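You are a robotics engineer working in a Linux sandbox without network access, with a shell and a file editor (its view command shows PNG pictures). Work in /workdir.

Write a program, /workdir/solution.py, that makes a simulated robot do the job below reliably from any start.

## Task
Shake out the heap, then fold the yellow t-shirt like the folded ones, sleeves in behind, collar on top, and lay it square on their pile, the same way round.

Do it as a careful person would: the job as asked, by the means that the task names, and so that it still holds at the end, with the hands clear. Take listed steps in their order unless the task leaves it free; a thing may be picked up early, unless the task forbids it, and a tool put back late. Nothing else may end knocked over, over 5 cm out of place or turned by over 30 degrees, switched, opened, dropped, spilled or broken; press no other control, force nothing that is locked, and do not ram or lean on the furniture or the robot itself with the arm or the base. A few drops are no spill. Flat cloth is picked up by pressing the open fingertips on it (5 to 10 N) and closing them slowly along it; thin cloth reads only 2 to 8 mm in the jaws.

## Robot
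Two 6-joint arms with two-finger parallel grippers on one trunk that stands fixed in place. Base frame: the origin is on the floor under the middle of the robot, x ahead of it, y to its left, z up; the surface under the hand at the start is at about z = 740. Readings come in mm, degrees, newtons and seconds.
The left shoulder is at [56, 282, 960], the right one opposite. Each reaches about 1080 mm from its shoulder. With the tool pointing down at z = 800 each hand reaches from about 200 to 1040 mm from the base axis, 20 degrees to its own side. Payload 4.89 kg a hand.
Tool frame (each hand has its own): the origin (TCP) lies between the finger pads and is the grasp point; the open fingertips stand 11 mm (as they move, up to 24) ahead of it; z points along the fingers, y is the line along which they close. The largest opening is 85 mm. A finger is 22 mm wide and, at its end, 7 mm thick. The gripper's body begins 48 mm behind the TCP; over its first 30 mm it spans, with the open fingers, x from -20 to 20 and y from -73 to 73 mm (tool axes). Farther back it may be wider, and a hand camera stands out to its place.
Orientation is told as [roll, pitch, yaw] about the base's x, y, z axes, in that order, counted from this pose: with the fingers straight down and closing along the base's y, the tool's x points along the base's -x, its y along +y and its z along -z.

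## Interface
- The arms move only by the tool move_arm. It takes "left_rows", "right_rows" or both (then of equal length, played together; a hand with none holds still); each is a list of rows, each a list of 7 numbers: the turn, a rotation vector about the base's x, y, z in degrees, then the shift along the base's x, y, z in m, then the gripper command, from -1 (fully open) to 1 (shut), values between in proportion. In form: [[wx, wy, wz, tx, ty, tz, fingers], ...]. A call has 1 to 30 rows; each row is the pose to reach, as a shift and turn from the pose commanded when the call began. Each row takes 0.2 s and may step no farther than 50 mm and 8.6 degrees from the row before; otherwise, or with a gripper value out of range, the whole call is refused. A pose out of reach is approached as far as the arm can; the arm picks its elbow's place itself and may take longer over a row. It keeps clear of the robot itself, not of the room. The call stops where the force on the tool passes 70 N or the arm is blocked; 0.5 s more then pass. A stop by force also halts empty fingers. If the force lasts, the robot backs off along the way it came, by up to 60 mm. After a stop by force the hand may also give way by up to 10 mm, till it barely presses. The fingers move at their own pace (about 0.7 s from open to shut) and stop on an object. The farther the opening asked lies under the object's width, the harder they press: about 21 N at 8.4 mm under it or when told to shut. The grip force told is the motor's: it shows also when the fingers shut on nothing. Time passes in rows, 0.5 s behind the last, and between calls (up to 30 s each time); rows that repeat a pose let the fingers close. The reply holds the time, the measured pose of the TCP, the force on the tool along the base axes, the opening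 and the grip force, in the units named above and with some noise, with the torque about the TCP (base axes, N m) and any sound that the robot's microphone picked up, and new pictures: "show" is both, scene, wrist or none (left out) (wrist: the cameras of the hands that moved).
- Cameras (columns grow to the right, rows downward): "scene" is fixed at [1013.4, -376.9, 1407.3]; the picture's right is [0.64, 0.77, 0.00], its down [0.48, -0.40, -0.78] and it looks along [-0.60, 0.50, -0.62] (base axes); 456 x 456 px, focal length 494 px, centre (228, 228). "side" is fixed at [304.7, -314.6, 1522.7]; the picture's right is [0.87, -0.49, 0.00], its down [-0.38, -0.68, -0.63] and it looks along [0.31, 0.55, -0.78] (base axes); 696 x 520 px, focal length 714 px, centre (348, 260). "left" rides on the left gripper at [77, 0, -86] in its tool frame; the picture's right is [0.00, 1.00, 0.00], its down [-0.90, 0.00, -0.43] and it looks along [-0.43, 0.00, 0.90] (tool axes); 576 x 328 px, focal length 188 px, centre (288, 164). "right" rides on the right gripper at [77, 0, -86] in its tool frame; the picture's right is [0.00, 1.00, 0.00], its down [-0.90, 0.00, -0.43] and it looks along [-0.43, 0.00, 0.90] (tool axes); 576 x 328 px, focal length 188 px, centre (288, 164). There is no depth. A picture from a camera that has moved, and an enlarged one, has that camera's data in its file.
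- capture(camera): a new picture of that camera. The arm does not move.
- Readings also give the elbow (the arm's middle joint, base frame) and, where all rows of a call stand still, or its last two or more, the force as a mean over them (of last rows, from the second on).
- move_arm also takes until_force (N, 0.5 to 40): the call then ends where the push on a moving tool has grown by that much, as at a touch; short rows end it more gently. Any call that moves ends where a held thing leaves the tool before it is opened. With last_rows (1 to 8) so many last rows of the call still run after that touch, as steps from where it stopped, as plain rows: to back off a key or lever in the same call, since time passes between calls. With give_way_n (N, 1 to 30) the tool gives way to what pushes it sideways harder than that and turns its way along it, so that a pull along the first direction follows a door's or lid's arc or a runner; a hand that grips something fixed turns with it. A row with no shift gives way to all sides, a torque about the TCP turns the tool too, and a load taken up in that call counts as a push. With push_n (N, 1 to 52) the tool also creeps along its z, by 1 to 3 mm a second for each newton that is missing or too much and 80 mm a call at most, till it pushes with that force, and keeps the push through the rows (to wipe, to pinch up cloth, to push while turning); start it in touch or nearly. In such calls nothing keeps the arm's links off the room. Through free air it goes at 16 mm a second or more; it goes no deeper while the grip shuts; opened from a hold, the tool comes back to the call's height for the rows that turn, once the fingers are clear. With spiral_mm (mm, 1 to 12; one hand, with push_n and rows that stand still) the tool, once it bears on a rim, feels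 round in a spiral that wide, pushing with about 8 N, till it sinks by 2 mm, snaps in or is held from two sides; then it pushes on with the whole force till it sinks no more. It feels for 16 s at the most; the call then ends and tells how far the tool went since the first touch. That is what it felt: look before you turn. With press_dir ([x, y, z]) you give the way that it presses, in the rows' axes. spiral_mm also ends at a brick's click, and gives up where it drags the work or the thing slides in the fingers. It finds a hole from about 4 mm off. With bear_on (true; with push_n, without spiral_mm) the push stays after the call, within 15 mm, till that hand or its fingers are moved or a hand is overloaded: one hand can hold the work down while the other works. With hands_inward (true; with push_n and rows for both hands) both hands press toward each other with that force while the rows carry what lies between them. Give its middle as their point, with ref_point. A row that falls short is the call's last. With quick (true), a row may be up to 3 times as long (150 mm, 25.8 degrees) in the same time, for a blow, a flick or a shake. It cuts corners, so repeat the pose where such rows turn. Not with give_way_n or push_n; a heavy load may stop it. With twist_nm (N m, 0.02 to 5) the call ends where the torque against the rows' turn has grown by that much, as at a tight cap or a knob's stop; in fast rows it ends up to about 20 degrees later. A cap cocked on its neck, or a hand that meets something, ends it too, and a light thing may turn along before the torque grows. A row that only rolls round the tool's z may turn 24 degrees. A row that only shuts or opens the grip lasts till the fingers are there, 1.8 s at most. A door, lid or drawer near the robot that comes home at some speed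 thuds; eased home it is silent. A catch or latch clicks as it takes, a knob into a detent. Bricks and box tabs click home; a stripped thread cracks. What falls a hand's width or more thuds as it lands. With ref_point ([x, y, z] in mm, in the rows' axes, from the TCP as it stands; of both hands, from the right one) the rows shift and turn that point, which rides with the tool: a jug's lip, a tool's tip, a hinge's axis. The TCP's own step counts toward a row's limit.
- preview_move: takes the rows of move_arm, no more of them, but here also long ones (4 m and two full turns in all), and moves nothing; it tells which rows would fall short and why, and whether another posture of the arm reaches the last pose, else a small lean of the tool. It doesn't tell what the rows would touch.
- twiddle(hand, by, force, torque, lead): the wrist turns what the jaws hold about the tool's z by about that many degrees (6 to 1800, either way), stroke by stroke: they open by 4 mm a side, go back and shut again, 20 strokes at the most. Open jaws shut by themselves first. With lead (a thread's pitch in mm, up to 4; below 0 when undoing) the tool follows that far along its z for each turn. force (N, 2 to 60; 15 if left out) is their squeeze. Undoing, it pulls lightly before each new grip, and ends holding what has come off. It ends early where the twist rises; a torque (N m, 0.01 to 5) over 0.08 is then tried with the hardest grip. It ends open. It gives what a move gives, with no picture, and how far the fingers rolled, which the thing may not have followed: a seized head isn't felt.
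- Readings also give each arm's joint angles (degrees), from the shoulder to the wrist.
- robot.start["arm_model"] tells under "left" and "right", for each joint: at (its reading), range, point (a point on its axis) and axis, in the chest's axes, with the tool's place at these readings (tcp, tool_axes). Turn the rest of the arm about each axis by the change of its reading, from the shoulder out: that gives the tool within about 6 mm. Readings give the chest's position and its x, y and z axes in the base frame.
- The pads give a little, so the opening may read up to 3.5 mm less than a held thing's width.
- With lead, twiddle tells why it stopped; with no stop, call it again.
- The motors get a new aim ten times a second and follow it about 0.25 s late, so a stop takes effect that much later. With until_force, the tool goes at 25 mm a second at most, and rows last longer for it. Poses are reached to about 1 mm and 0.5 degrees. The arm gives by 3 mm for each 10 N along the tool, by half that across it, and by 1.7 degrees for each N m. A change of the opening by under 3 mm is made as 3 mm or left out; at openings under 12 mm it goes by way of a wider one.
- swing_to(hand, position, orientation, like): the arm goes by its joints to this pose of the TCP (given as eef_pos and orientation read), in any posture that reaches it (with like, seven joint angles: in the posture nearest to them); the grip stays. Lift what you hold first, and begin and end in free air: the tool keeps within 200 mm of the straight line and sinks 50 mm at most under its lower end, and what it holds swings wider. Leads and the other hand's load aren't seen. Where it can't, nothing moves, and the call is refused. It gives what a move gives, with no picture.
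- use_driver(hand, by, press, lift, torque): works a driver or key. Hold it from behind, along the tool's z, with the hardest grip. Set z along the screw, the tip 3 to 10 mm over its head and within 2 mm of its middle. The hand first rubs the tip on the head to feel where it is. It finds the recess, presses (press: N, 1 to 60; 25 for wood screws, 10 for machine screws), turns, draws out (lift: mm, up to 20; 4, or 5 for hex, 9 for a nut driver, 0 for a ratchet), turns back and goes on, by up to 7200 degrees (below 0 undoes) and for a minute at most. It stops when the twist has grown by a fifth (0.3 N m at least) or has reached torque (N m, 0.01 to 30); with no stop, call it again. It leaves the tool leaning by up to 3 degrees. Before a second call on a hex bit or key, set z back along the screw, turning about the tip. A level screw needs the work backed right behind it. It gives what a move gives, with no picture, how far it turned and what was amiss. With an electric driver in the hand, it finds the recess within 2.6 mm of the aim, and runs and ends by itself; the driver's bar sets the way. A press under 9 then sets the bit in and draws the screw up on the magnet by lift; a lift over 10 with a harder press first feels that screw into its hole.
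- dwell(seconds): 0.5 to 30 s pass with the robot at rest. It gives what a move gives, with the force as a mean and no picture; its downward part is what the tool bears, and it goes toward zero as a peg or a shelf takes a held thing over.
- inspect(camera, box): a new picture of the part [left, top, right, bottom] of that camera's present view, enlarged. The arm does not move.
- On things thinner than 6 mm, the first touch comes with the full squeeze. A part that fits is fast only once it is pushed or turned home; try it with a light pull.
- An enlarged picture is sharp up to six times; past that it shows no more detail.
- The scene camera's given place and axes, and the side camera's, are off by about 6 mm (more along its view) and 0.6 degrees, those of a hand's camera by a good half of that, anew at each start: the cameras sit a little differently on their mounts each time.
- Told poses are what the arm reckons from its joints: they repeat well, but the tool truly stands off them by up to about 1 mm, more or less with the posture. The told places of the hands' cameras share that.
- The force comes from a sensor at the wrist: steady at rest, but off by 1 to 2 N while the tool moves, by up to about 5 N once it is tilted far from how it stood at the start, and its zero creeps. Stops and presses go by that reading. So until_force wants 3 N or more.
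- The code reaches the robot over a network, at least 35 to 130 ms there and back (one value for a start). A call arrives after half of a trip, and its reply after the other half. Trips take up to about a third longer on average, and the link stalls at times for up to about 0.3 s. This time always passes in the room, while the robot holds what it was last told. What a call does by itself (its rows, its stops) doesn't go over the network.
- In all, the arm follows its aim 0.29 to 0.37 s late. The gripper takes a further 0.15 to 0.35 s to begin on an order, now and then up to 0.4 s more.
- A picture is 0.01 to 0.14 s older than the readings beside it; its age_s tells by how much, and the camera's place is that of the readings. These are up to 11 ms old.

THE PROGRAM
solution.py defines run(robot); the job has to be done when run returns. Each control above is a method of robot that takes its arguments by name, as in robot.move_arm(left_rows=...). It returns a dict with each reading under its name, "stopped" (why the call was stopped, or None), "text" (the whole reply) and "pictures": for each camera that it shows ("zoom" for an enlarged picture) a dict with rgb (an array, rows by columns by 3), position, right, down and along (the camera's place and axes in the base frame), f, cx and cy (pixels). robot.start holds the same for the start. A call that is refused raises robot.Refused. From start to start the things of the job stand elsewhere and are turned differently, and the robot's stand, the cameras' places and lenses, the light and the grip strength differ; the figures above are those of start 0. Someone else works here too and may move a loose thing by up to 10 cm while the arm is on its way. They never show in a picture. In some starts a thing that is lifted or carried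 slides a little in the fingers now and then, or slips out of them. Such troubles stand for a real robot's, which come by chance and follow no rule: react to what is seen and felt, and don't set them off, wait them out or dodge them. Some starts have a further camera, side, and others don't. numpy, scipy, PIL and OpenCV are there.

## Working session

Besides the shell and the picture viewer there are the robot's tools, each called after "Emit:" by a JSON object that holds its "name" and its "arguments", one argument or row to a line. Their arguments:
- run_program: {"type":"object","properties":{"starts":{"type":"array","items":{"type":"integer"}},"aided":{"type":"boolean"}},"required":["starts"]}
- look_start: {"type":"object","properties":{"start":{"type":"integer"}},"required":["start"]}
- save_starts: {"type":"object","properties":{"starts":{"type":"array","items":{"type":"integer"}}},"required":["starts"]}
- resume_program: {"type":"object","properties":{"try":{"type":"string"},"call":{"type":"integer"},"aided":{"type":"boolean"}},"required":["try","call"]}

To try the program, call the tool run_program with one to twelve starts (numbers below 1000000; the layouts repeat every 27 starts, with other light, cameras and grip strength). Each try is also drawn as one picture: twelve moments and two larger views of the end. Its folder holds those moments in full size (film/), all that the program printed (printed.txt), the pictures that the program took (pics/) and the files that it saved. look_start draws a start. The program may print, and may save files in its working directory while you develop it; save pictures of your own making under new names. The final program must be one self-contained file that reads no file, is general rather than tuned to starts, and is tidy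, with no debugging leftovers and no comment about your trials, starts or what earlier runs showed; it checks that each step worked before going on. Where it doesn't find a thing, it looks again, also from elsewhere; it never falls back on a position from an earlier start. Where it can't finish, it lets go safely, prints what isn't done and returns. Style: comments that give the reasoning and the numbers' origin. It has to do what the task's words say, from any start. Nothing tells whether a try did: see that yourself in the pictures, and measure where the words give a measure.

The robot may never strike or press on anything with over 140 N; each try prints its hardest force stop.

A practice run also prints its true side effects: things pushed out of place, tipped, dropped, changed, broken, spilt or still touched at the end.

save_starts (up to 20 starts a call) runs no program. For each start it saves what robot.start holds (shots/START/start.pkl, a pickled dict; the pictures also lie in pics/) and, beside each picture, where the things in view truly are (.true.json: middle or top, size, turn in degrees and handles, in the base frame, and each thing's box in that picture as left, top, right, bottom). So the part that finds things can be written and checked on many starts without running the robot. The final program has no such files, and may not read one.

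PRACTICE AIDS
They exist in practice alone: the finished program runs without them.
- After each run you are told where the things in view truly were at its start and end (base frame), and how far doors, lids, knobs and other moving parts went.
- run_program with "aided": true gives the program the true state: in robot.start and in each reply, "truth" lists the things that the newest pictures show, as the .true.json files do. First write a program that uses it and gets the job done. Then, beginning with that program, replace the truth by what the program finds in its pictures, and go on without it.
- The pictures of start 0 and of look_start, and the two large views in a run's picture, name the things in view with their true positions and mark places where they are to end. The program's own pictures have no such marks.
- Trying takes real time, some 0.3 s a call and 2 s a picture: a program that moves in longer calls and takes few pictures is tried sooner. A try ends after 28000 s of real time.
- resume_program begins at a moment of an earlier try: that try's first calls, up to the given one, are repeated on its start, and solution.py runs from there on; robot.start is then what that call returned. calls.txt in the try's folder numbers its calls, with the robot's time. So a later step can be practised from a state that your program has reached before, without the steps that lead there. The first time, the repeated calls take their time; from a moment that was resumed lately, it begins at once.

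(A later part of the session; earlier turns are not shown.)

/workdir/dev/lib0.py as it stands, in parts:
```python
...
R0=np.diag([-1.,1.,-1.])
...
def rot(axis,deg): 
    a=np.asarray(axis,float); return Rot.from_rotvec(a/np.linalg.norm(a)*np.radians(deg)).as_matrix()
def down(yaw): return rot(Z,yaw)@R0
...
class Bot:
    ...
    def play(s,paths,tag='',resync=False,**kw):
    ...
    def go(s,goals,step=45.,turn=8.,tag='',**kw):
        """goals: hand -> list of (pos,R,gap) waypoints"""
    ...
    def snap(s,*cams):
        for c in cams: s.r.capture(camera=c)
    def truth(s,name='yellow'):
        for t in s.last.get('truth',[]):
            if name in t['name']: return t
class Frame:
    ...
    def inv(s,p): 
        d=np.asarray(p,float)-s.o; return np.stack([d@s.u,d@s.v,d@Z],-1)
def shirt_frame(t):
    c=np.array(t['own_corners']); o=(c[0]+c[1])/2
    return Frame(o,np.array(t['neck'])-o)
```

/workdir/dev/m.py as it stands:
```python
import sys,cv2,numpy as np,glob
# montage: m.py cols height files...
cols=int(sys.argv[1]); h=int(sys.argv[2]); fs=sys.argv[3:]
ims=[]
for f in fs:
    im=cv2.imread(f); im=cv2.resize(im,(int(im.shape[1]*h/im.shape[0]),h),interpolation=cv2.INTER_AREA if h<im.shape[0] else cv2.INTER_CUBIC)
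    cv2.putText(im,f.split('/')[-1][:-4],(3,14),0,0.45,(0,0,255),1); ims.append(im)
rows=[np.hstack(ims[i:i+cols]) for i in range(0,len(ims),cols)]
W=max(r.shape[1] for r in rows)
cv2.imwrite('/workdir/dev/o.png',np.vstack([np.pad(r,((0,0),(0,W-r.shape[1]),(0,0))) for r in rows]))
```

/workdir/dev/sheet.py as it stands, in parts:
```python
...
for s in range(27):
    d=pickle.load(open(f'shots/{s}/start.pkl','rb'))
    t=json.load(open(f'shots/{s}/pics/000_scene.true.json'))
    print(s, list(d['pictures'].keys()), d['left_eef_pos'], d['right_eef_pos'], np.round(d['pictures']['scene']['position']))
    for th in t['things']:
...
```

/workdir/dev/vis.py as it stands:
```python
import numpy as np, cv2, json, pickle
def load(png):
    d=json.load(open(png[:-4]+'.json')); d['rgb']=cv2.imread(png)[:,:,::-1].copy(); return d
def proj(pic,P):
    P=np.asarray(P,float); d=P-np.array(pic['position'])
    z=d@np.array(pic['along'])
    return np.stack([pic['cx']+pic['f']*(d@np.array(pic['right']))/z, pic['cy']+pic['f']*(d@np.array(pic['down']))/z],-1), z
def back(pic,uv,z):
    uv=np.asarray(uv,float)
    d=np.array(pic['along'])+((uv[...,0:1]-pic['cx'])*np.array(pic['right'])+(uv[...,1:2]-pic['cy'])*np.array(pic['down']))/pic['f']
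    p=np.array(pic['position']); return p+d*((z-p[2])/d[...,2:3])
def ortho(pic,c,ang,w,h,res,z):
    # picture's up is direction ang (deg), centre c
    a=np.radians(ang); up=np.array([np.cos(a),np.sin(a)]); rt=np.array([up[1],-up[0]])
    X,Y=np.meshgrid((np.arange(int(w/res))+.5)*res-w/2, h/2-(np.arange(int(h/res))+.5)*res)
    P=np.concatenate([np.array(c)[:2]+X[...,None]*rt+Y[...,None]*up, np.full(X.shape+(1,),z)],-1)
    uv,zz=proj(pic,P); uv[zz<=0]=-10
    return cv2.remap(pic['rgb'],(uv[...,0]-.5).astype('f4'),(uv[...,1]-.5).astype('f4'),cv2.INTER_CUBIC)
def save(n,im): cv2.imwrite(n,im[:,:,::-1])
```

View /workdir/dev/o.png

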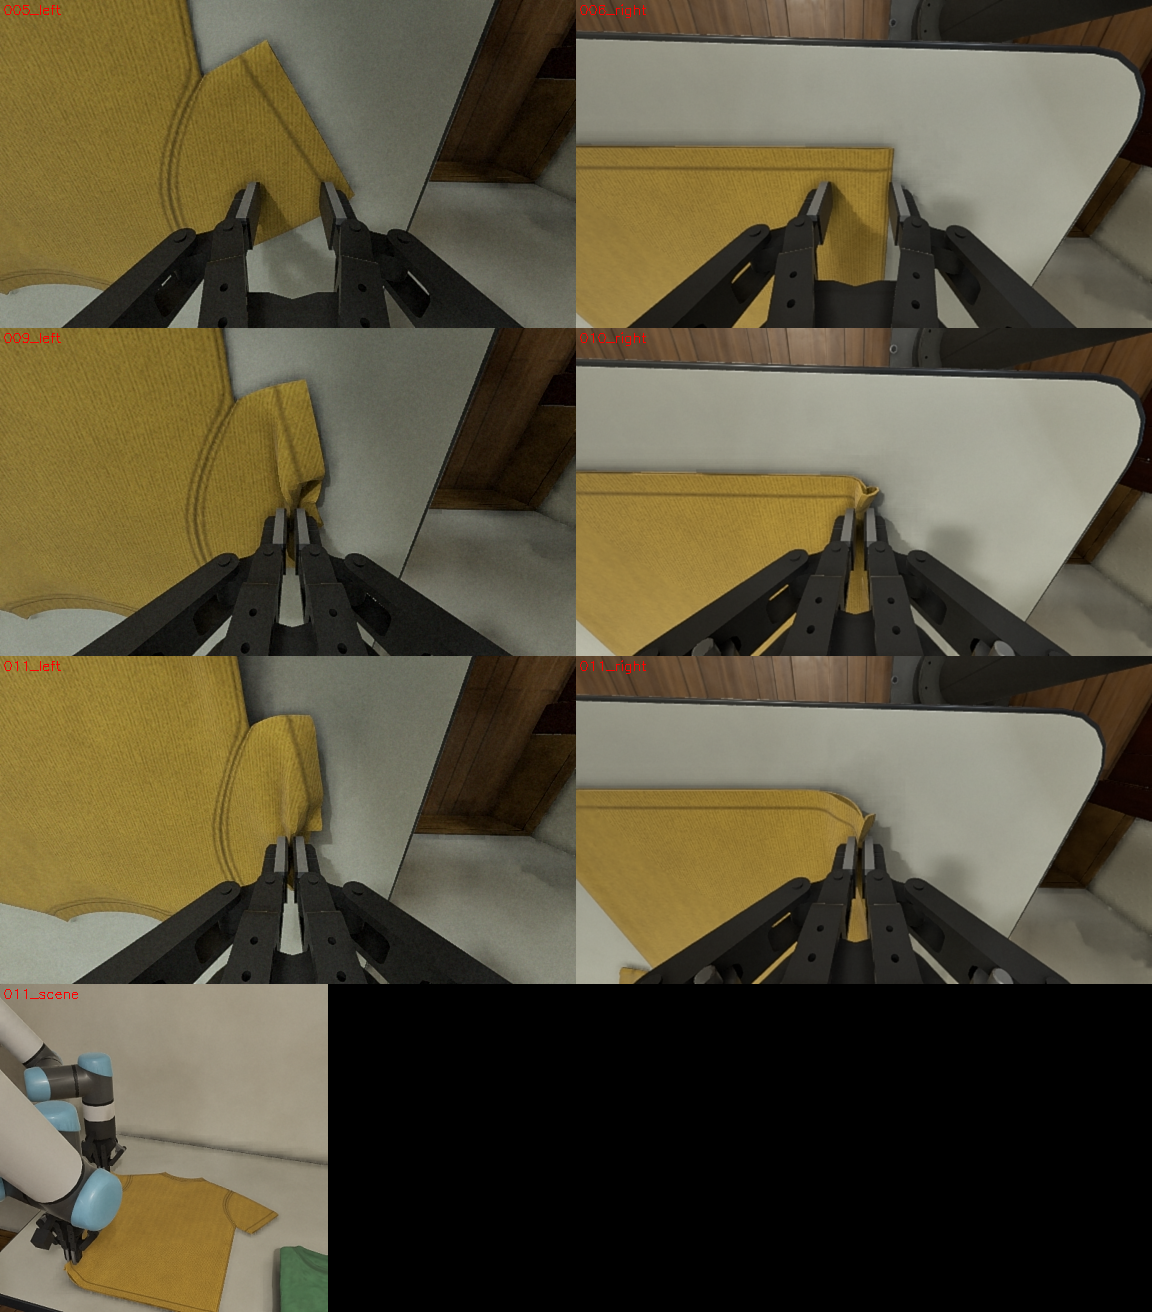

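```bash
cd /workdir; python3 - <<'E'
import sys; sys.path.insert(0,'dev')
from vis import *
from lib0 import *
s=11
d=pickle.load(open(f'shots/{s}/start.pkl','rb'))
t=json.load(open(f'shots/{s}/pics/000_scene.true.json'))['things'][0]
F=shirt_frame(t)
ims=[]
for c in ('right','side'):
    im=ortho(d['pictures'][c],F(0,225,0),F.yaw,700,600,1.0,743)
    for u in range(-300,301,50):
        cv2.line(im,(350+u,0),(350+u,600),(0,0,255) if u else (255,0,0),1); cv2.putText(im,str(u),(352+u,12),0,.35,(0,0,0))
    for v in range(-50,501,50):
        cv2.line(im,(0,525-v),(700,525-v),(0,0,255),1); cv2.putText(im,str(v),(2,523-v),0,.35,(0,0,0))
    ims.append(im)
save('dev/o.png',np.hstack(ims)); print(F.inv(t['own_corners']),F.inv(t['neck']))
E
```

```text
[[ 1.66554034e+02  6.04997322e-02  7.42000000e+02]
 [-1.66554034e+02 -6.04997322e-02  7.42000000e+02]
 [-2.52714872e+02  3.45976074e+02  7.43000000e+02]
 [ 2.52256226e+02  3.46411672e+02  7.43000000e+02]] [-1.82631688e-14  4.33886218e+02  7.42000000e+02]
```

View /workdir/dev/o.png

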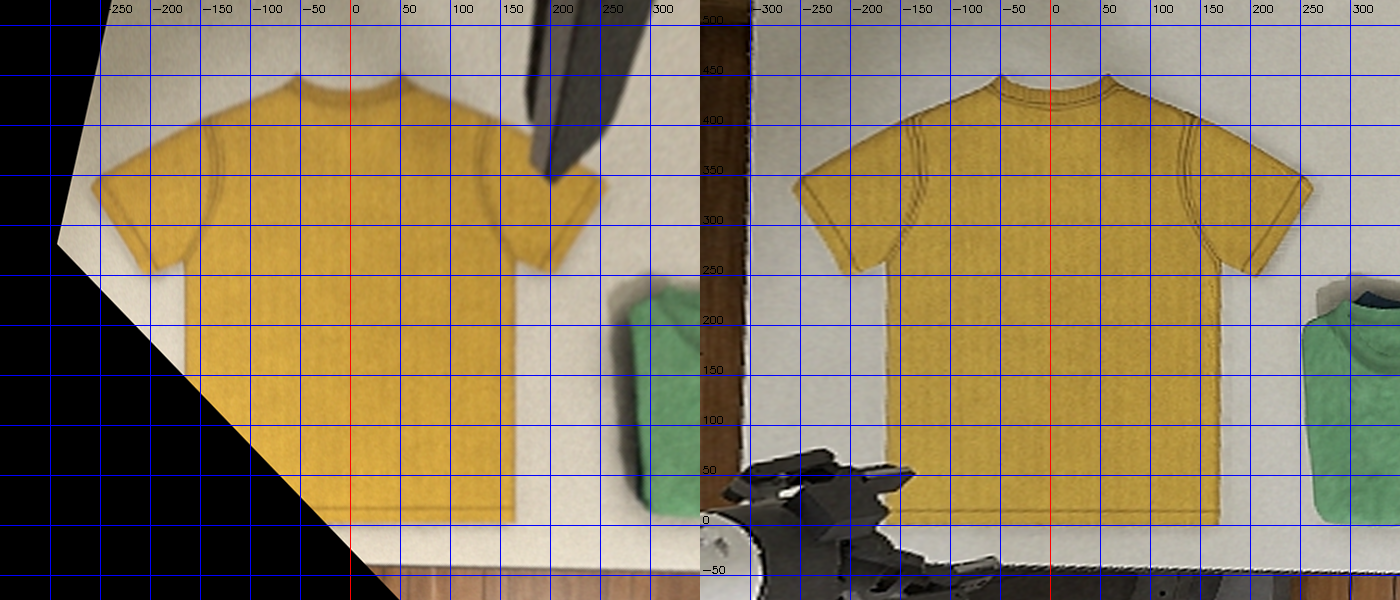

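```bash
cd /workdir; cat >> dev/lib0.py <<'E'
def ext(g): return 24.-56.9+np.sqrt(57.15**2-(g/2-5)**2)
def tip(p,R,g): return (np.asarray(p,float)-ext(g)*R[:,2],R,g)
TZ=740.
def pinch(b,spots,g=40,dz=1.5,n=6,z0=None,tag='pinch',keep=1.):
    """spots: hand -> (still finger's inner face xyz, unit dir to the other finger, R)"""
    def pose(h,gap,z):
        p,d,R=spots[h]; q=p+d*(gap/2*keep+(1-keep)*g/2); return tip(q+z*Z,R,gap)
    b.go({h:[pose(h,g,60),pose(h,g,12)] for h in spots},tag='above')
    paths={h:[pose(h,g,z) for z in (6,2,dz,dz)]+[pose(h,x,dz) for x in np.linspace(g,0,n+1)[1:]]+[pose(h,0,dz)]*2 for h in spots}
    return b.play(paths,tag=tag)
E
cat > dev/e2.py <<'E'
def look(b,F,tag=''):
    R=rot(F.u,-15)@down(F.yaw)
    b.go({'right':[(F(120,200,1000),R,85)],'left':[(F(-160,330,1000),R,85)]},tag='look'+tag,show='both',step=49)
    b.snap('side')
    t=b.truth(); print(t); print(F.inv(t['own_corners']).round(),F.inv(t['neck']).round())
def side(b,F,s,shift=0):
    R=down(F.yaw); U=92
    m={'right':(136,25),'left':(218,328)}
    pinch(b,{h:(F(s*u,v,TZ),s*F.u,R) for h,(u,v) in m.items()})
    paths={h:[] for h in m}
    if shift:
        b.go({h:[tip(F(s*u,v,TZ+8),R,0),tip(F(s*u-shift,v,TZ+8),R,0)] for h,(u,v) in m.items()},step=25,tag='shift')
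        F=Frame(F(-shift,0,0),F.v)
    for h,(u,v) in m.items():
        d=u-U; end=2*U-u+4
        for t in np.linspace(0,1,15)[1:]:
            a=np.pi*t
            uu=(u+end)/2+(u-end)/2*np.cos(a); z=TZ+3+0.72*d*np.sin(a)+12*t
            paths[h].append(tip(F(s*uu,v,z),rot(F.v,-s*40*t)@R,0))
    b.play(paths,tag='fold',show='both')
    b.snap('side')
    b.play({h:[(*b.cmd[h],22)]*3 for h in m},tag='open')
    b.go({h:[(b.cmd[h][0]-40*b.cmd[h][1][:,2],None,None),(b.cmd[h][0]-40*b.cmd[h][1][:,2]+60*Z,None,None)] for h in m},step=20,tag='away')
    return F
def run(robot):
    b=Bot(robot); F=shirt_frame(b.truth()); print(F.o,F.yaw)
    shift=0
    while np.linalg.norm(F(240-shift,328,0)[:2]-[60,420])>905: shift+=5
    print('shift',shift)
    F=side(b,F,-1,shift)
    look(b,F)
    F=side(b,F,1)
    look(b,F)
E
cat dev/lib0.py dev/e2.py > solution.py
```

```text
(no output)
```

Emit:
{"name": "run_program", "arguments": {
  "starts": [7,9],
  "aided": true
}}

```text
start 7: the program ran to its end; ended at 32 s after 17 calls; force stops 0; side effects: none; picture: runs/006_start7/film.png
truly, at the start (base frame, mm): yellow t-shirt middle [627.0, -6.0, 742.0], its own corners (two of the hem, then the upper outer ends) [[588.0, -289.0, 742.0], [347.0, -59.0, 742.0], [524.0, 251.0, 743.0], [889.0, -98.0, 743.0]], the middle of its top edge [767.0, 140.0, 742.0], 100% lying open; folded green t-shirt middle [777.0, -338.0, 771.0], turned -44.0 degrees; folded blue t-shirt middle [791.0, -336.0, 750.0], turned -47.0 degrees
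truly, at the end (base frame, mm): yellow t-shirt middle [581.0, 29.0, 747.0], its own corners (two of the hem, then the upper outer ends) [[445.0, -160.0, 759.0], [405.0, -112.0, 756.0], [684.0, 81.0, 756.0], [619.0, 136.0, 767.0]], the middle of its top edge [725.0, 171.0, 742.0], 51% lying open; folded green t-shirt middle [777.0, -338.0, 771.0], turned -44.0 degrees; folded blue t-shirt middle [791.0, -336.0, 750.0], turned -47.0 degrees
above stop=None
      left [822.9, -59.4, 773.8] [0.0, 0.2, 46.3] F [0.0, -0.3, 0.1] gap 40.5 0.0
      right [554.7, -221.9, 774.1] [-0.1, 0.1, 46.3] F [0.1, 0.0, -0.4] gap 40.5 0.1
      >> ["left joints allow a turn about the tool's z of: [240.0, -100.0]", "right joints allow a turn about the tool's z of: [210.0, -130.0]"]
[   122r   23.4s] pinch stop=None
      left [808.3, -46.0, 766.7] [-0.1, 0.2, 46.3] F [0.4, -1.6, 2.5] gap 3.5 21.3
      right [539.7, -208.6, 766.5] [0.0, -0.2, 46.3] F [0.4, -1.5, 3.7] gap 4.0 22.7
      >> ["left joints allow a turn about the tool's z of: [240.0, -100.0]", "right joints allow a turn about the tool's z of: [210.0, -130.0]"]
[   162r   26.8s] fold stop=None
      left [617.7, 136.0, 774.2] [-40.2, 0.0, 46.6] F [-2.0, 1.5, -1.5] gap 3.2 20.6
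      right [467.9, -139.9, 773.7] [-40.0, 0.1, 46.2] F [0.3, 0.8, 0.5] gap 3.5 21.5
      >> ["left joints allow a turn about the tool's z of: [230.0, -110.0]", "right joints allow a turn about the tool's z of: [180.0, -160.0]"]
[   173r   28.6s] open stop=None
      left [617.7, 136.1, 774.0] [-40.2, 0.1, 46.6] F [-1.8, 0.8, -1.2] gap 22.0 0.1
      right [467.9, -139.9, 773.6] [-40.0, 0.1, 46.2] F [0.4, 0.7, 0.6] gap 21.5 0.1
      >> ["left joints allow a turn about the tool's z of: [230.0, -110.0]", "right joints allow a turn about the tool's z of: [180.0, -160.0]"]
[   179r   30.3s] away stop=None
      left [598.8, 154.3, 863.8] [-40.1, 0.1, 46.6] F [-2.0, 1.2, -2.2] gap 22.5 0.2
      right [449.1, -122.1, 864.3] [-40.0, 0.1, 46.2] F [0.8, 0.7, -0.4] gap 21.5 0.1
      >> ["left joints allow a turn about the tool's z of: [230.0, -110.0]", "right joints allow a turn about the tool's z of: [180.0, -160.0]"]
[   181r   32.1s] look stop=None
      left [535.6, 216.9, 999.9] [-0.2, 14.7, 46.6] F [0.2, 0.7, -0.4] gap 85.2 0.0
      right [649.2, -71.0, 1000.5] [-0.1, 15.0, 46.4] F [-0.2, 1.6, -0.8] gap 84.8 0.1
      >> ["left joints allow a turn about the tool's z of: [220.0, -120.0]", "right joints allow a turn about the tool's z of: [200.0, -150.0]"]
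{'name': 'yellow t-shirt', 'centre': [581.0, 29.0, 747.0], 'corners': [[657.0, 229.0, 750.0], [360.0, -75.0, 753.0], [490.0, -203.0, 743.0], [779.0, 114.0, 749.0]], 'top_z': 768.0, 'own_corners': [[445.0, -160.0, 759.0], [405.0, -112.0, 756.0], [684.0, 81.0, 756.0], [619.0, 136.0, 767.0]], 'lies_open': 0.51, 'neck': [725.0, 171.0, 742.0]}
[[ 34.  -5. 759.]
 [-28.   2. 756.]
 [ 41. 334. 756.]
 [-44. 329. 767.]] [  8. 427. 742.]

start 9: the program ran to its end; ended at 35 s after 17 calls; force stops 0; side effects: none; picture: runs/006_start9/film.png
truly, at the start (base frame, mm): yellow t-shirt middle [622.0, -125.0, 742.0], its own corners (two of the hem, then the upper outer ends) [[556.0, -403.0, 742.0], [338.0, -152.0, 742.0], [543.0, 140.0, 743.0], [873.0, -241.0, 742.0]], the middle of its top edge [775.0, 7.0, 742.0], 100% lying open; folded green t-shirt middle [850.0, -467.0, 771.0], turned -51.0 degrees; folded blue t-shirt middle [867.0, -471.0, 750.0], turned -54.0 degrees
truly, at the end (base frame, mm): yellow t-shirt middle [536.0, -28.0, 747.0], its own corners (two of the hem, then the upper outer ends) [[382.0, -191.0, 755.0], [336.0, -149.0, 756.0], [642.0, -2.0, 757.0], [586.0, 89.0, 763.0]], the middle of its top edge [686.0, 107.0, 742.0], 52% lying open
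e stop=None
      left [762.1, -140.4, 773.8] [0.2, 0.1, 40.9] F [-0.2, -0.2, 0.2] gap 39.9 0.1
      right [479.9, -277.0, 774.9] [-0.1, -0.1, 40.9] F [-0.3, 0.3, 0.4] gap 39.9 0.2
      >> ["left joints allow a turn about the tool's z of: [240.0, -100.0]", "right joints allow a turn about the tool's z of: [210.0, -130.0]"]
[   113r   24.8s] pinch stop=None
      left [749.3, -125.9, 766.1] [0.2, 0.0, 40.8] F [0.3, -0.8, 2.3] gap 2.4 13.4
      right [466.5, -261.5, 766.1] [-0.1, -0.1, 41.0] F [0.8, -0.8, 2.9] gap 3.3 29.0
      >> ["left joints allow a turn about the tool's z of: [240.0, -100.0]", "right joints allow a turn about the tool's z of: [210.0, -130.0]"]
[   134r   28.4s] fold stop=None
      left [576.9, 73.9, 773.7] [-39.8, 0.2, 41.1] F [-1.1, -0.4, 1.5] gap 2.4 12.8
      right [401.4, -186.3, 773.6] [-40.2, 0.0, 40.9] F [0.7, 0.5, -0.3] gap 3.3 28.5
      >> ["left joints allow a turn about the tool's z of: [230.0, -110.0]", "right joints allow a turn about the tool's z of: [180.0, -170.0]"]
[   144r   30.6s] open stop=None
      left [576.8, 73.9, 773.6] [-39.9, 0.3, 41.1] F [-0.9, -0.5, 1.8] gap 22.5 0.0
      right [401.4, -186.2, 773.5] [-40.1, 0.0, 40.9] F [1.0, 0.7, -0.1] gap 21.9 0.1
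      >> ["left joints allow a turn about the tool's z of: [230.0, -110.0]", "right joints allow a turn about the tool's z of: [180.0, -170.0]"]
[   151r   32.3s] away stop=None
      left [560.0, 93.4, 864.0] [-39.8, 0.3, 41.1] F [-0.7, -0.1, 1.2] gap 22.5 0.1
      right [384.0, -167.3, 863.9] [-40.1, 0.0, 40.9] F [0.4, 0.6, -1.0] gap 21.9 0.0
      >> ["left joints allow a turn about the tool's z of: [230.0, -110.0]", "right joints allow a turn about the tool's z of: [170.0, -170.0]"]
[   153r   34.4s] look stop=None
      left [502.9, 161.7, 1000.4] [0.0, 14.7, 41.2] F [-0.3, -0.1, -0.1] gap 85.2 0.2
      right [588.5, -135.5, 999.6] [0.0, 14.9, 41.0] F [-0.6, -0.1, 0.3] gap 85.2 0.0
      >> ["left joints allow a turn about the tool's z of: [220.0, -120.0]", "right joints allow a turn about the tool's z of: [190.0, -150.0]"]
{'name': 'yellow t-shirt', 'centre': [536.0, -28.0, 747.0], 'corners': [[304.0, -115.0, 742.0], [423.0, -244.0, 745.0], [741.0, 36.0, 748.0], [632.0, 163.0, 751.0]], 'top_z': 770.0, 'own_corners': [[382.0, -191.0, 755.0], [336.0, -149.0, 756.0], [642.0, -2.0, 757.0], [586.0, 89.0, 763.0]], 'lies_open': 0.52, 'neck': [686.0, 107.0, 742.0]}
[[ 27.   8. 755.]
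 [-35.   0. 756.]
 [ 55. 328. 757.]
 [-51. 345. 763.]] [  1. 432. 742.]
```

```bash
cd /workdir; ls runs/006_start7/pics/*.png; python3 dev/m.py 4 290 $(ls runs/006_start7/pics/*.png | grep -v 000_)
```

```text
runs/006_start7/pics/000_left.png
runs/006_start7/pics/000_right.png
runs/006_start7/pics/000_scene.png
runs/006_start7/pics/000_side.png
runs/006_start7/pics/005_left.png
runs/006_start7/pics/005_right.png
runs/006_start7/pics/005_scene.png
runs/006_start7/pics/006_side.png
runs/006_start7/pics/009_left.png
runs/006_start7/pics/009_right.png
runs/006_start7/pics/009_scene.png
runs/006_start7/pics/010_side.png
runs/006_start7/pics/014_left.png
runs/006_start7/pics/014_right.png
runs/006_start7/pics/014_scene.png
runs/006_start7/pics/015_side.png
runs/006_start7/pics/018_left.png
runs/006_start7/pics/018_right.png
runs/006_start7/pics/018_scene.png
runs/006_start7/pics/019_side.png
```

View /workdir/dev/o.png

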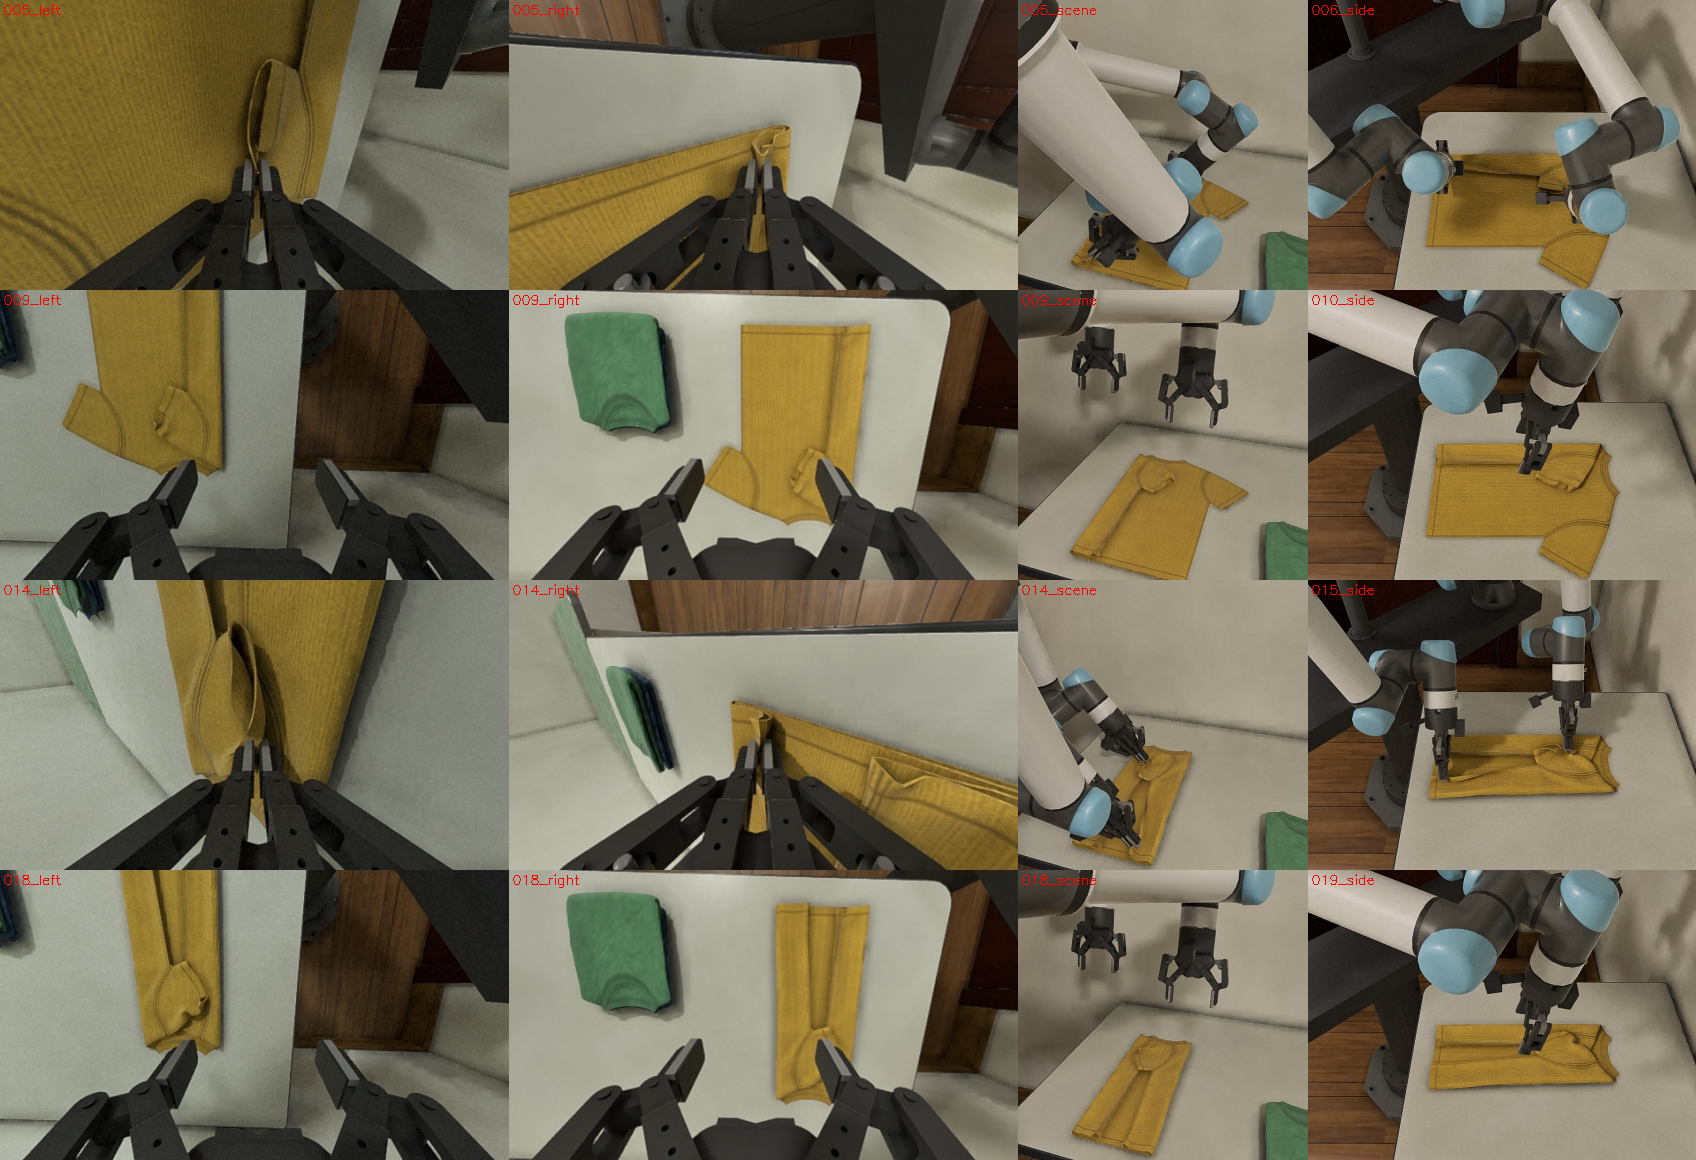

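```bash
cd /workdir; cat > dev/og.py <<'E'
import sys; sys.path.insert(0,'/workdir/dev')
from vis import *
# og.py cx cy yaw z w h res files...
cx,cy,yaw,z,w,h,res=map(float,sys.argv[1:8])
ims=[]
for f in sys.argv[8:]:
    im=ortho(load(f),(cx,cy),yaw,w,h,res,z)
    for u in range(-600,601,50):
        x=int((w/2+u)/res); y=int((h/2-u)/res)
        cv2.line(im,(x,0),(x,8),(0,0,255),1); cv2.putText(im,str(u),(x+2,18),0,.35,(0,0,255))
        cv2.line(im,(0,y),(8,y),(0,0,255),1); cv2.putText(im,str(u),(9,y+3),0,.35,(0,0,255))
        for v in range(-600,601,50):
            cv2.circle(im,(x,int((h/2-v)/res)),1,(0,0,255),-1)
    ims.append(im)
save('/workdir/dev/o.png',np.hstack(ims))
E
python3 dev/og.py 575 20 46.3 748 300 560 0.8 runs/006_start7/pics/018_right.png runs/006_start7/pics/018_left.png; cp dev/o.png dev/a.png;  python3 dev/og.py 525 -35 40.9 748 300 560 0.8 runs/006_start9/pics/018_right.png runs/006_start9/pics/018_left.png; cp dev/o.png dev/b.png; python3 dev/m.py 2 700 dev/a.png dev/b.png
```

```text
(no output)
```

View /workdir/dev/o.png

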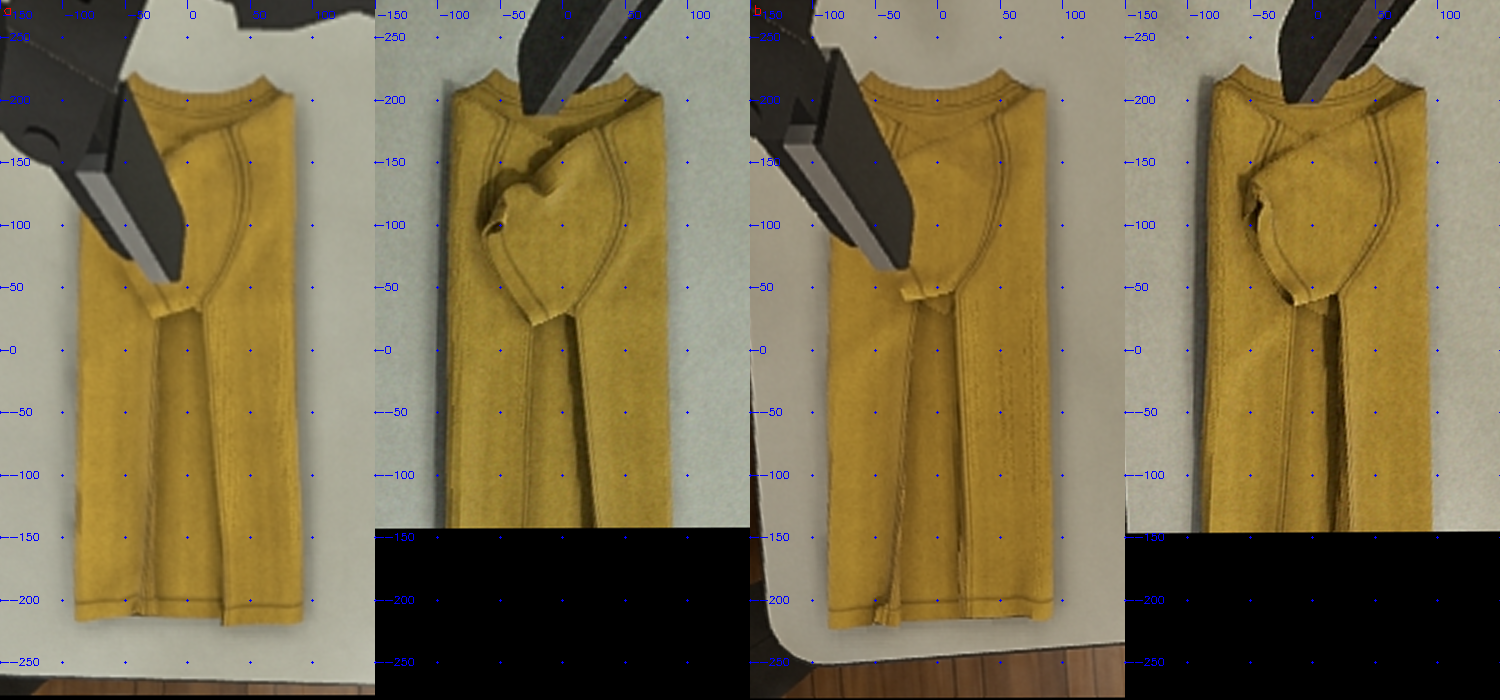

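```bash
cd /workdir; cat > dev/e3.py <<'E'
def look(b,F,tag=''):
    R=rot(F.u,-15)@down(F.yaw)
    b.go({'right':[(F(60,400,1000),R,85)],'left':[(F(-200,400,1000),R,85)]},tag='look'+tag,show='both',step=49)
    b.snap('side')
    t=b.truth(); print(t); print(F.inv(t['own_corners']).round(),F.inv(t['neck']).round())
def hem(b,F,V=221):
    Rs={'left':down(F.yaw-90),'right':down(F.yaw+90)}
    m={'left':-64,'right':64}; v0=26
    b.go({h:[tip(F(u*1.5,v0,TZ+150),Rs[h],40)] for h,u in m.items()},tag='turn',step=49,turn=8.4)
    pinch(b,{h:(F(u,v0,TZ+1),-F.v,Rs[h]) for h,u in m.items()})
    paths={h:[] for h in m}
    end=2*V-v0-20; d=V-v0
    for h,u in m.items():
        for t in np.linspace(0,1,23)[1:]:
            a=np.pi*t
            vv=(v0+end)/2+(v0-end)/2*np.cos(a); z=TZ+3+0.62*d*np.sin(a)+26*t
            paths[h].append(tip(F(u,vv,z),rot(F.u,-50*t)@Rs[h],0))
    b.play(paths,tag='fold',show='both')
    b.snap('side')
    b.play({h:[(*b.cmd[h],22)]*3 for h in m},tag='open')
    b.go({h:[(b.cmd[h][0]-40*b.cmd[h][1][:,2],None,None),(b.cmd[h][0]-40*b.cmd[h][1][:,2]+60*Z,None,None)] for h in m},step=20,tag='away')
def run(robot):
    b=Bot(robot); t=b.truth(); c=np.array(t['corners']); 
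    o=np.array([425.5,-137.5]); F=Frame(o,np.array(t['neck'])[:2]-o); print(F.yaw)
    hem(b,F)
    look(b,F)
E
cat dev/lib0.py dev/e3.py > solution.py
```

```text
(no output)
```

Emit:
{"name": "resume_program", "arguments": {
  "try": "006_start7",
  "call": 16,
  "aided": true
}}

```text
start 7: the program ran to its end; ended at 48 s after 9 calls; force stops 0; side effects: none; picture: runs/007_start7/film.png
truly, at the start (base frame, mm): yellow t-shirt middle [627.0, -6.0, 742.0], its own corners (two of the hem, then the upper outer ends) [[588.0, -289.0, 742.0], [347.0, -59.0, 742.0], [524.0, 251.0, 743.0], [889.0, -98.0, 743.0]], the middle of its top edge [767.0, 140.0, 742.0], 100% lying open; folded green t-shirt middle [777.0, -338.0, 771.0], turned -44.0 degrees; folded blue t-shirt middle [791.0, -336.0, 750.0], turned -47.0 degrees
truly, at the end (base frame, mm): yellow t-shirt middle [626.0, 69.0, 753.0], its own corners (two of the hem, then the upper outer ends) [[690.0, 74.0, 785.0], [661.0, 138.0, 772.0], [682.0, 78.0, 756.0], [611.0, 140.0, 759.0]], the middle of its top edge [723.0, 169.0, 742.0], 30% lying open; folded green t-shirt middle [777.0, -338.0, 771.0], turned -44.0 degrees
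      right [489.5, -163.5, 768.1] [0.0, 0.2, 135.9] F [-1.6, 0.2, 5.6] gap 3.2 18.6
      >> ["left joints allow a turn about the tool's z of: [170.0, -170.0]", "right joints allow a turn about the tool's z of: [290.0, -50.0]"]
[    44r   43.5s] fold stop=None
      left [605.8, 139.4, 882.5] [-33.7, 0.0, -44.6] F [-1.5, 0.3, 1.3] gap 3.2 23.8
      right [678.9, 32.8, 889.1] [31.4, 0.1, 136.0] F [-0.4, 1.8, 0.1] gap 3.2 18.2
      >> ['right hand out of reach, approached as far as the arm can: row 15 (row 15: joint 3 at its end (1 is at the shoulder); short by 27.0 mm and 3.0 degrees)', "left joints allow a turn about the tool's z of: [130.0, -220.0]", "right joints allow a turn about the tool's z of: [280.0, -70.0]"]
[    55r   45.5s] open stop=None
      left [605.9, 139.5, 882.2] [-33.7, 0.0, -44.6] F [-1.1, 1.1, 1.0] gap 22.0 0.1
      right [678.8, 32.7, 889.0] [31.4, 0.1, 136.0] F [-0.5, 2.0, 0.2] gap 22.5 0.0
      >> ["left joints allow a turn about the tool's z of: [130.0, -220.0]", "right joints allow a turn about the tool's z of: [280.0, -70.0]"]
[    57r   46.4s] away stop=None
      left [611.3, 144.9, 892.9] [-33.7, 0.0, -44.6] F [-1.0, 1.0, 1.3] gap 22.0 0.0
      right [679.0, 32.5, 891.0] [31.4, 0.1, 136.0] F [-0.4, 1.5, -0.6] gap 22.5 0.0
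      >> ['right hand out of reach, approached as far as the arm can: row 1 (row 1: joint 3 at its end (1 is at the shoulder); short by 11.0 mm and 0.0 degrees)', "left joints allow a turn about the tool's z of: [130.0, -220.0]", "right joints allow a turn about the tool's z of: [280.0, -70.0]"]
[    59r   47.9s] look stop=None
      left [606.7, 157.0, 902.2] [-32.3, 3.1, -37.4] F [-0.6, 1.2, 1.3] gap 27.2 0.0
      right [680.6, 34.6, 895.3] [30.5, 1.4, 132.5] F [-0.1, 1.9, -0.5] gap 27.2 0.0
      >> ['right hand out of reach, approached as far as the arm can: row 1 (row 1: joint 3 at its end (1 is at the shoulder); short by 8.0 mm and 4.0 degrees)', "left joints allow a turn about the tool's z of: [130.0, -210.0]", "right joints allow a turn about the tool's z of: [270.0, -70.0]"]
{'name': 'yellow t-shirt', 'centre': [626.0, 69.0, 753.0], 'corners': [[655.0, 226.0, 750.0], [495.0, 70.0, 751.0], [609.0, -65.0, 761.0], [777.0, 111.0, 749.0]], 'top_z': 803.0, 'own_corners': [[690.0, 74.0, 785.0], [661.0, 138.0, 772.0], [682.0, 78.0, 756.0], [611.0, 140.0, 759.0]], 'lies_open': 0.3, 'neck': [723.0, 169.0, 742.0]}
[[ 42. 336. 785.]
 [-23. 362. 772.]
 [ 34. 333. 756.]
 [-60. 328. 759.]] [ -0. 427. 742.]
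```

```bash
cd /workdir; d=$(ls -d runs/* | tail -1); cat $d/printed.txt | grep -v '>>'; cat $d/calls.txt; ls $d/pics/*.png
```

```text
45.84806637660474
[     2r   35.0s] turn stop=None
      left [375.1, -51.7, 911.7] [0.1, 0.4, -44.7] F [0.0, 0.5, 0.0] gap 40.0 0.0
      right [512.5, -185.5, 912.0] [-0.1, -0.2, 135.6] F [-0.2, 0.2, -0.3] gap 40.5 0.2
[     4r   36.7s] above stop=None
      left [383.9, -88.4, 774.6] [0.3, 0.3, -44.5] F [-0.4, 0.0, -0.1] gap 40.0 0.0
      right [475.6, -177.2, 774.7] [0.1, -0.2, 135.5] F [-0.5, -0.5, 0.7] gap 40.5 0.1
[    20r   39.8s] pinch stop=None
      left [398.2, -75.4, 768.0] [0.1, 0.2, -44.7] F [-1.4, -1.4, 4.3] gap 3.2 24.0
      right [489.5, -163.5, 768.1] [0.0, 0.2, 135.9] F [-1.6, 0.2, 5.6] gap 3.2 18.6
[    44r   43.5s] fold stop=None
      left [605.8, 139.4, 882.5] [-33.7, 0.0, -44.6] F [-1.5, 0.3, 1.3] gap 3.2 23.8
      right [678.9, 32.8, 889.1] [31.4, 0.1, 136.0] F [-0.4, 1.8, 0.1] gap 3.2 18.2
[    55r   45.5s] open stop=None
      left [605.9, 139.5, 882.2] [-33.7, 0.0, -44.6] F [-1.1, 1.1, 1.0] gap 22.0 0.1
      right [678.8, 32.7, 889.0] [31.4, 0.1, 136.0] F [-0.5, 2.0, 0.2] gap 22.5 0.0
[    57r   46.4s] away stop=None
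      left [611.3, 144.9, 892.9] [-33.7, 0.0, -44.6] F [-1.0, 1.0, 1.3] gap 22.0 0.0
      right [679.0, 32.5, 891.0] [31.4, 0.1, 136.0] F [-0.4, 1.5, -0.6] gap 22.5 0.0
[    59r   47.9s] look stop=None
      left [606.7, 157.0, 902.2] [-32.3, 3.1, -37.4] F [-0.6, 1.2, 1.3] gap 27.2 0.0
      right [680.6, 34.6, 895.3] [30.5, 1.4, 132.5] F [-0.1, 1.9, -0.5] gap 27.2 0.0
{'name': 'yellow t-shirt', 'centre': [626.0, 69.0, 753.0], 'corners': [[655.0, 226.0, 750.0], [495.0, 70.0, 751.0], [609.0, -65.0, 761.0], [777.0, 111.0, 749.0]], 'top_z': 803.0, 'own_corners': [[690.0, 74.0, 785.0], [661.0, 138.0, 772.0], [682.0, 78.0, 756.0], [611.0, 140.0, 759.0]], 'lies_open': 0.3, 'neck': [723.0, 169.0, 742.0]}
[[ 42. 336. 785.]
 [-23. 362. 772.]
 [ 34. 333. 756.]
 [-60. 328. 759.]] [ -0. 427. 742.]
1 3.3 s move_arm
2 6.4 s move_arm
3 7.8 s move_arm
4 11.3 s move_arm
5 11.4 s capture
6 13.3 s move_arm
7 14.9 s move_arm
8 17.1 s move_arm
9 17.2 s capture
10 20.3 s move_arm
11 23.4 s move_arm
12 26.8 s move_arm
13 26.9 s capture
14 28.6 s move_arm
15 30.3 s move_arm
16 32.1 s move_arm
17 35.0 s move_arm
18 36.7 s move_arm
19 39.8 s move_arm
20 43.5 s move_arm
21 43.6 s capture
22 45.5 s move_arm
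23 46.4 s move_arm
24 47.9 s move_arm
25 47.9 s capture
runs/007_start7/pics/021_left.png
runs/007_start7/pics/021_right.png
runs/007_start7/pics/021_scene.png
runs/007_start7/pics/026_left.png
runs/007_start7/pics/026_right.png
runs/007_start7/pics/026_scene.png
runs/007_start7/pics/027_side.png
runs/007_start7/pics/030_left.png
runs/007_start7/pics/030_right.png
runs/007_start7/pics/030_scene.png
runs/007_start7/pics/031_side.png
```

```bash
cd /workdir; python3 dev/m.py 4 300 $(ls runs/007_start7/pics/*.png | grep -v 021_)
```

```text
(no output)
```

View /workdir/dev/o.png

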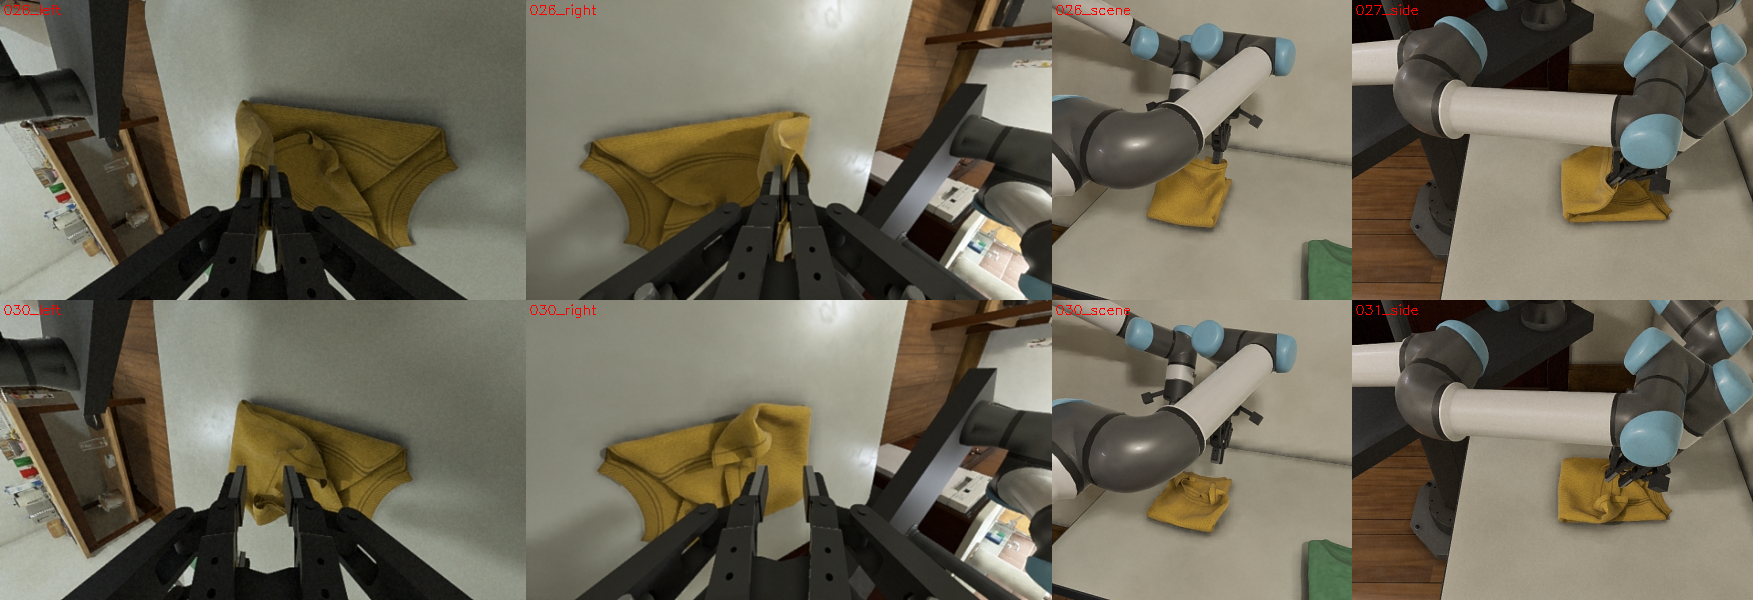

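```bash
cd /workdir; cat >> dev/lib0.py <<'E'
BASE={'left':np.array([60.,420,960]),'right':np.array([60.,-420,960])}
def arm(h,p,R):
    """distance shoulder to wrist 1, and more"""
    W=np.asarray(p)-242*R[:,2]; d=W-BASE[h]; off=134. if h=='right' else -134.
    r=np.hypot(d[0],d[1])
    if r<140: return 0,None
    q1=np.arctan2(d[1],d[0])-np.arcsin(off/r)
    a=np.array([np.cos(q1),np.sin(q1),0]); l=np.cross(Z,a)
    ax5=np.cross(R[:,2],l); s5=np.linalg.norm(ax5); ax5/=s5
    W1=d-100*ax5
    return np.hypot(W1@a,W1[2]),dict(q1=np.degrees(q1),s5=s5,W=W,W1=W1+BASE[h])
E
python3 - <<'E'
import sys; sys.path.insert(0,'/workdir/dev')
from lib0 import *
R=Rot.from_euler('xyz',[31.4,0.1,136.0],degrees=True).as_matrix()@R0
print(arm('right',[678.9, 32.8, 889.1],R))
print(arm('right',[545.1, -280.3, 977.2],R0), np.sqrt(425**2+392**2+2*425*392*np.cos(np.radians(110.7))))
print(arm('left',[680.6, 268.2, 1009.2],R0), np.sqrt(425**2+392**2+2*425*392*np.cos(np.radians(85.5))))
E
cat > dev/e3.py <<'E'
def look(b,F,tag=''):
    b.go({'right':[(F(100,250,960),down(F.yaw+90),85)],'left':[(F(-150,300,960),down(F.yaw-90),85)]},tag='look'+tag,show='both',step=49)
    b.snap('side')
    t=b.truth(); print(t); print(F.inv(t['own_corners']).round(),F.inv(t['neck']).round())
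def hem(b,F,V=221):
    Rs={'left':down(F.yaw-90),'right':down(F.yaw+90)}
    m={'left':-66,'right':66}; v0=24
    b.go({h:[tip(F(u*1.5,v0,TZ+150),Rs[h],40)] for h,u in m.items()},tag='turn',step=49,turn=8.4)
    pinch(b,{h:(F(u,v0,TZ+1),-F.v,Rs[h]) for h,u in m.items()})
    paths={h:[] for h in m}
    end=2*V-v0-22; d=V-v0
    for h,u in m.items():
        for t in np.linspace(0,1,23)[1:]:
            a=np.pi*t
            vv=(v0+end)/2+(v0-end)/2*np.cos(a); z=TZ+3+0.62*d*np.sin(a)+22*t
            paths[h].append(tip(F(u,vv,z),rot(F.u,-8*t)@Rs[h],0))
        print(h,max(arm(h,p,R)[0] for p,R,g in paths[h]))
    b.play(paths,tag='fold',show='both')
    b.snap('side')
    b.play({h:[(*b.cmd[h],24)]*3 for h in m},tag='open',show='wrist')
    b.go({h:[(b.cmd[h][0]+30*F.v+2*Z,Rs[h],None),(b.cmd[h][0]+40*F.v+50*Z,None,None)] for h in m},step=10,tag='away',show='wrist')
def run(robot):
    b=Bot(robot); t=b.truth(); c=np.array(t['corners']); 
    o=np.array([425.5,-137.5]); F=Frame(o,np.array(t['neck'])[:2]-o); print(F.yaw)
    hem(b,F)
    look(b,F)
E
cat dev/lib0.py dev/e3.py > solution.py
```

```text
(np.float64(816.2627981531306), {'q1': np.float64(28.94716530607964), 's5': np.float64(0.9880377681509825), 'W': array([ 766.22620393,  123.74791134, 1095.65897833]), 'W1': array([ 690.63066421,   81.9357014 , 1146.0281502 ])})
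(np.float64(465.538043054766), {'q1': np.float64(0.6721144257544375), 's5': np.float64(1.0), 'W': array([ 545.1, -280.3, 1219.2]), 'W1': array([ 445.10688028, -281.47303406, 1219.2       ])}) 465.30762088402497
(np.float64(600.0766616489713), {'q1': np.float64(-1.6378503896503553), 's5': np.float64(1.0), 'W': array([ 680.6,  268.2, 1251.2]), 'W1': array([ 580.64085485,  271.05819889, 1251.2       ])}) 600.359534526202
```

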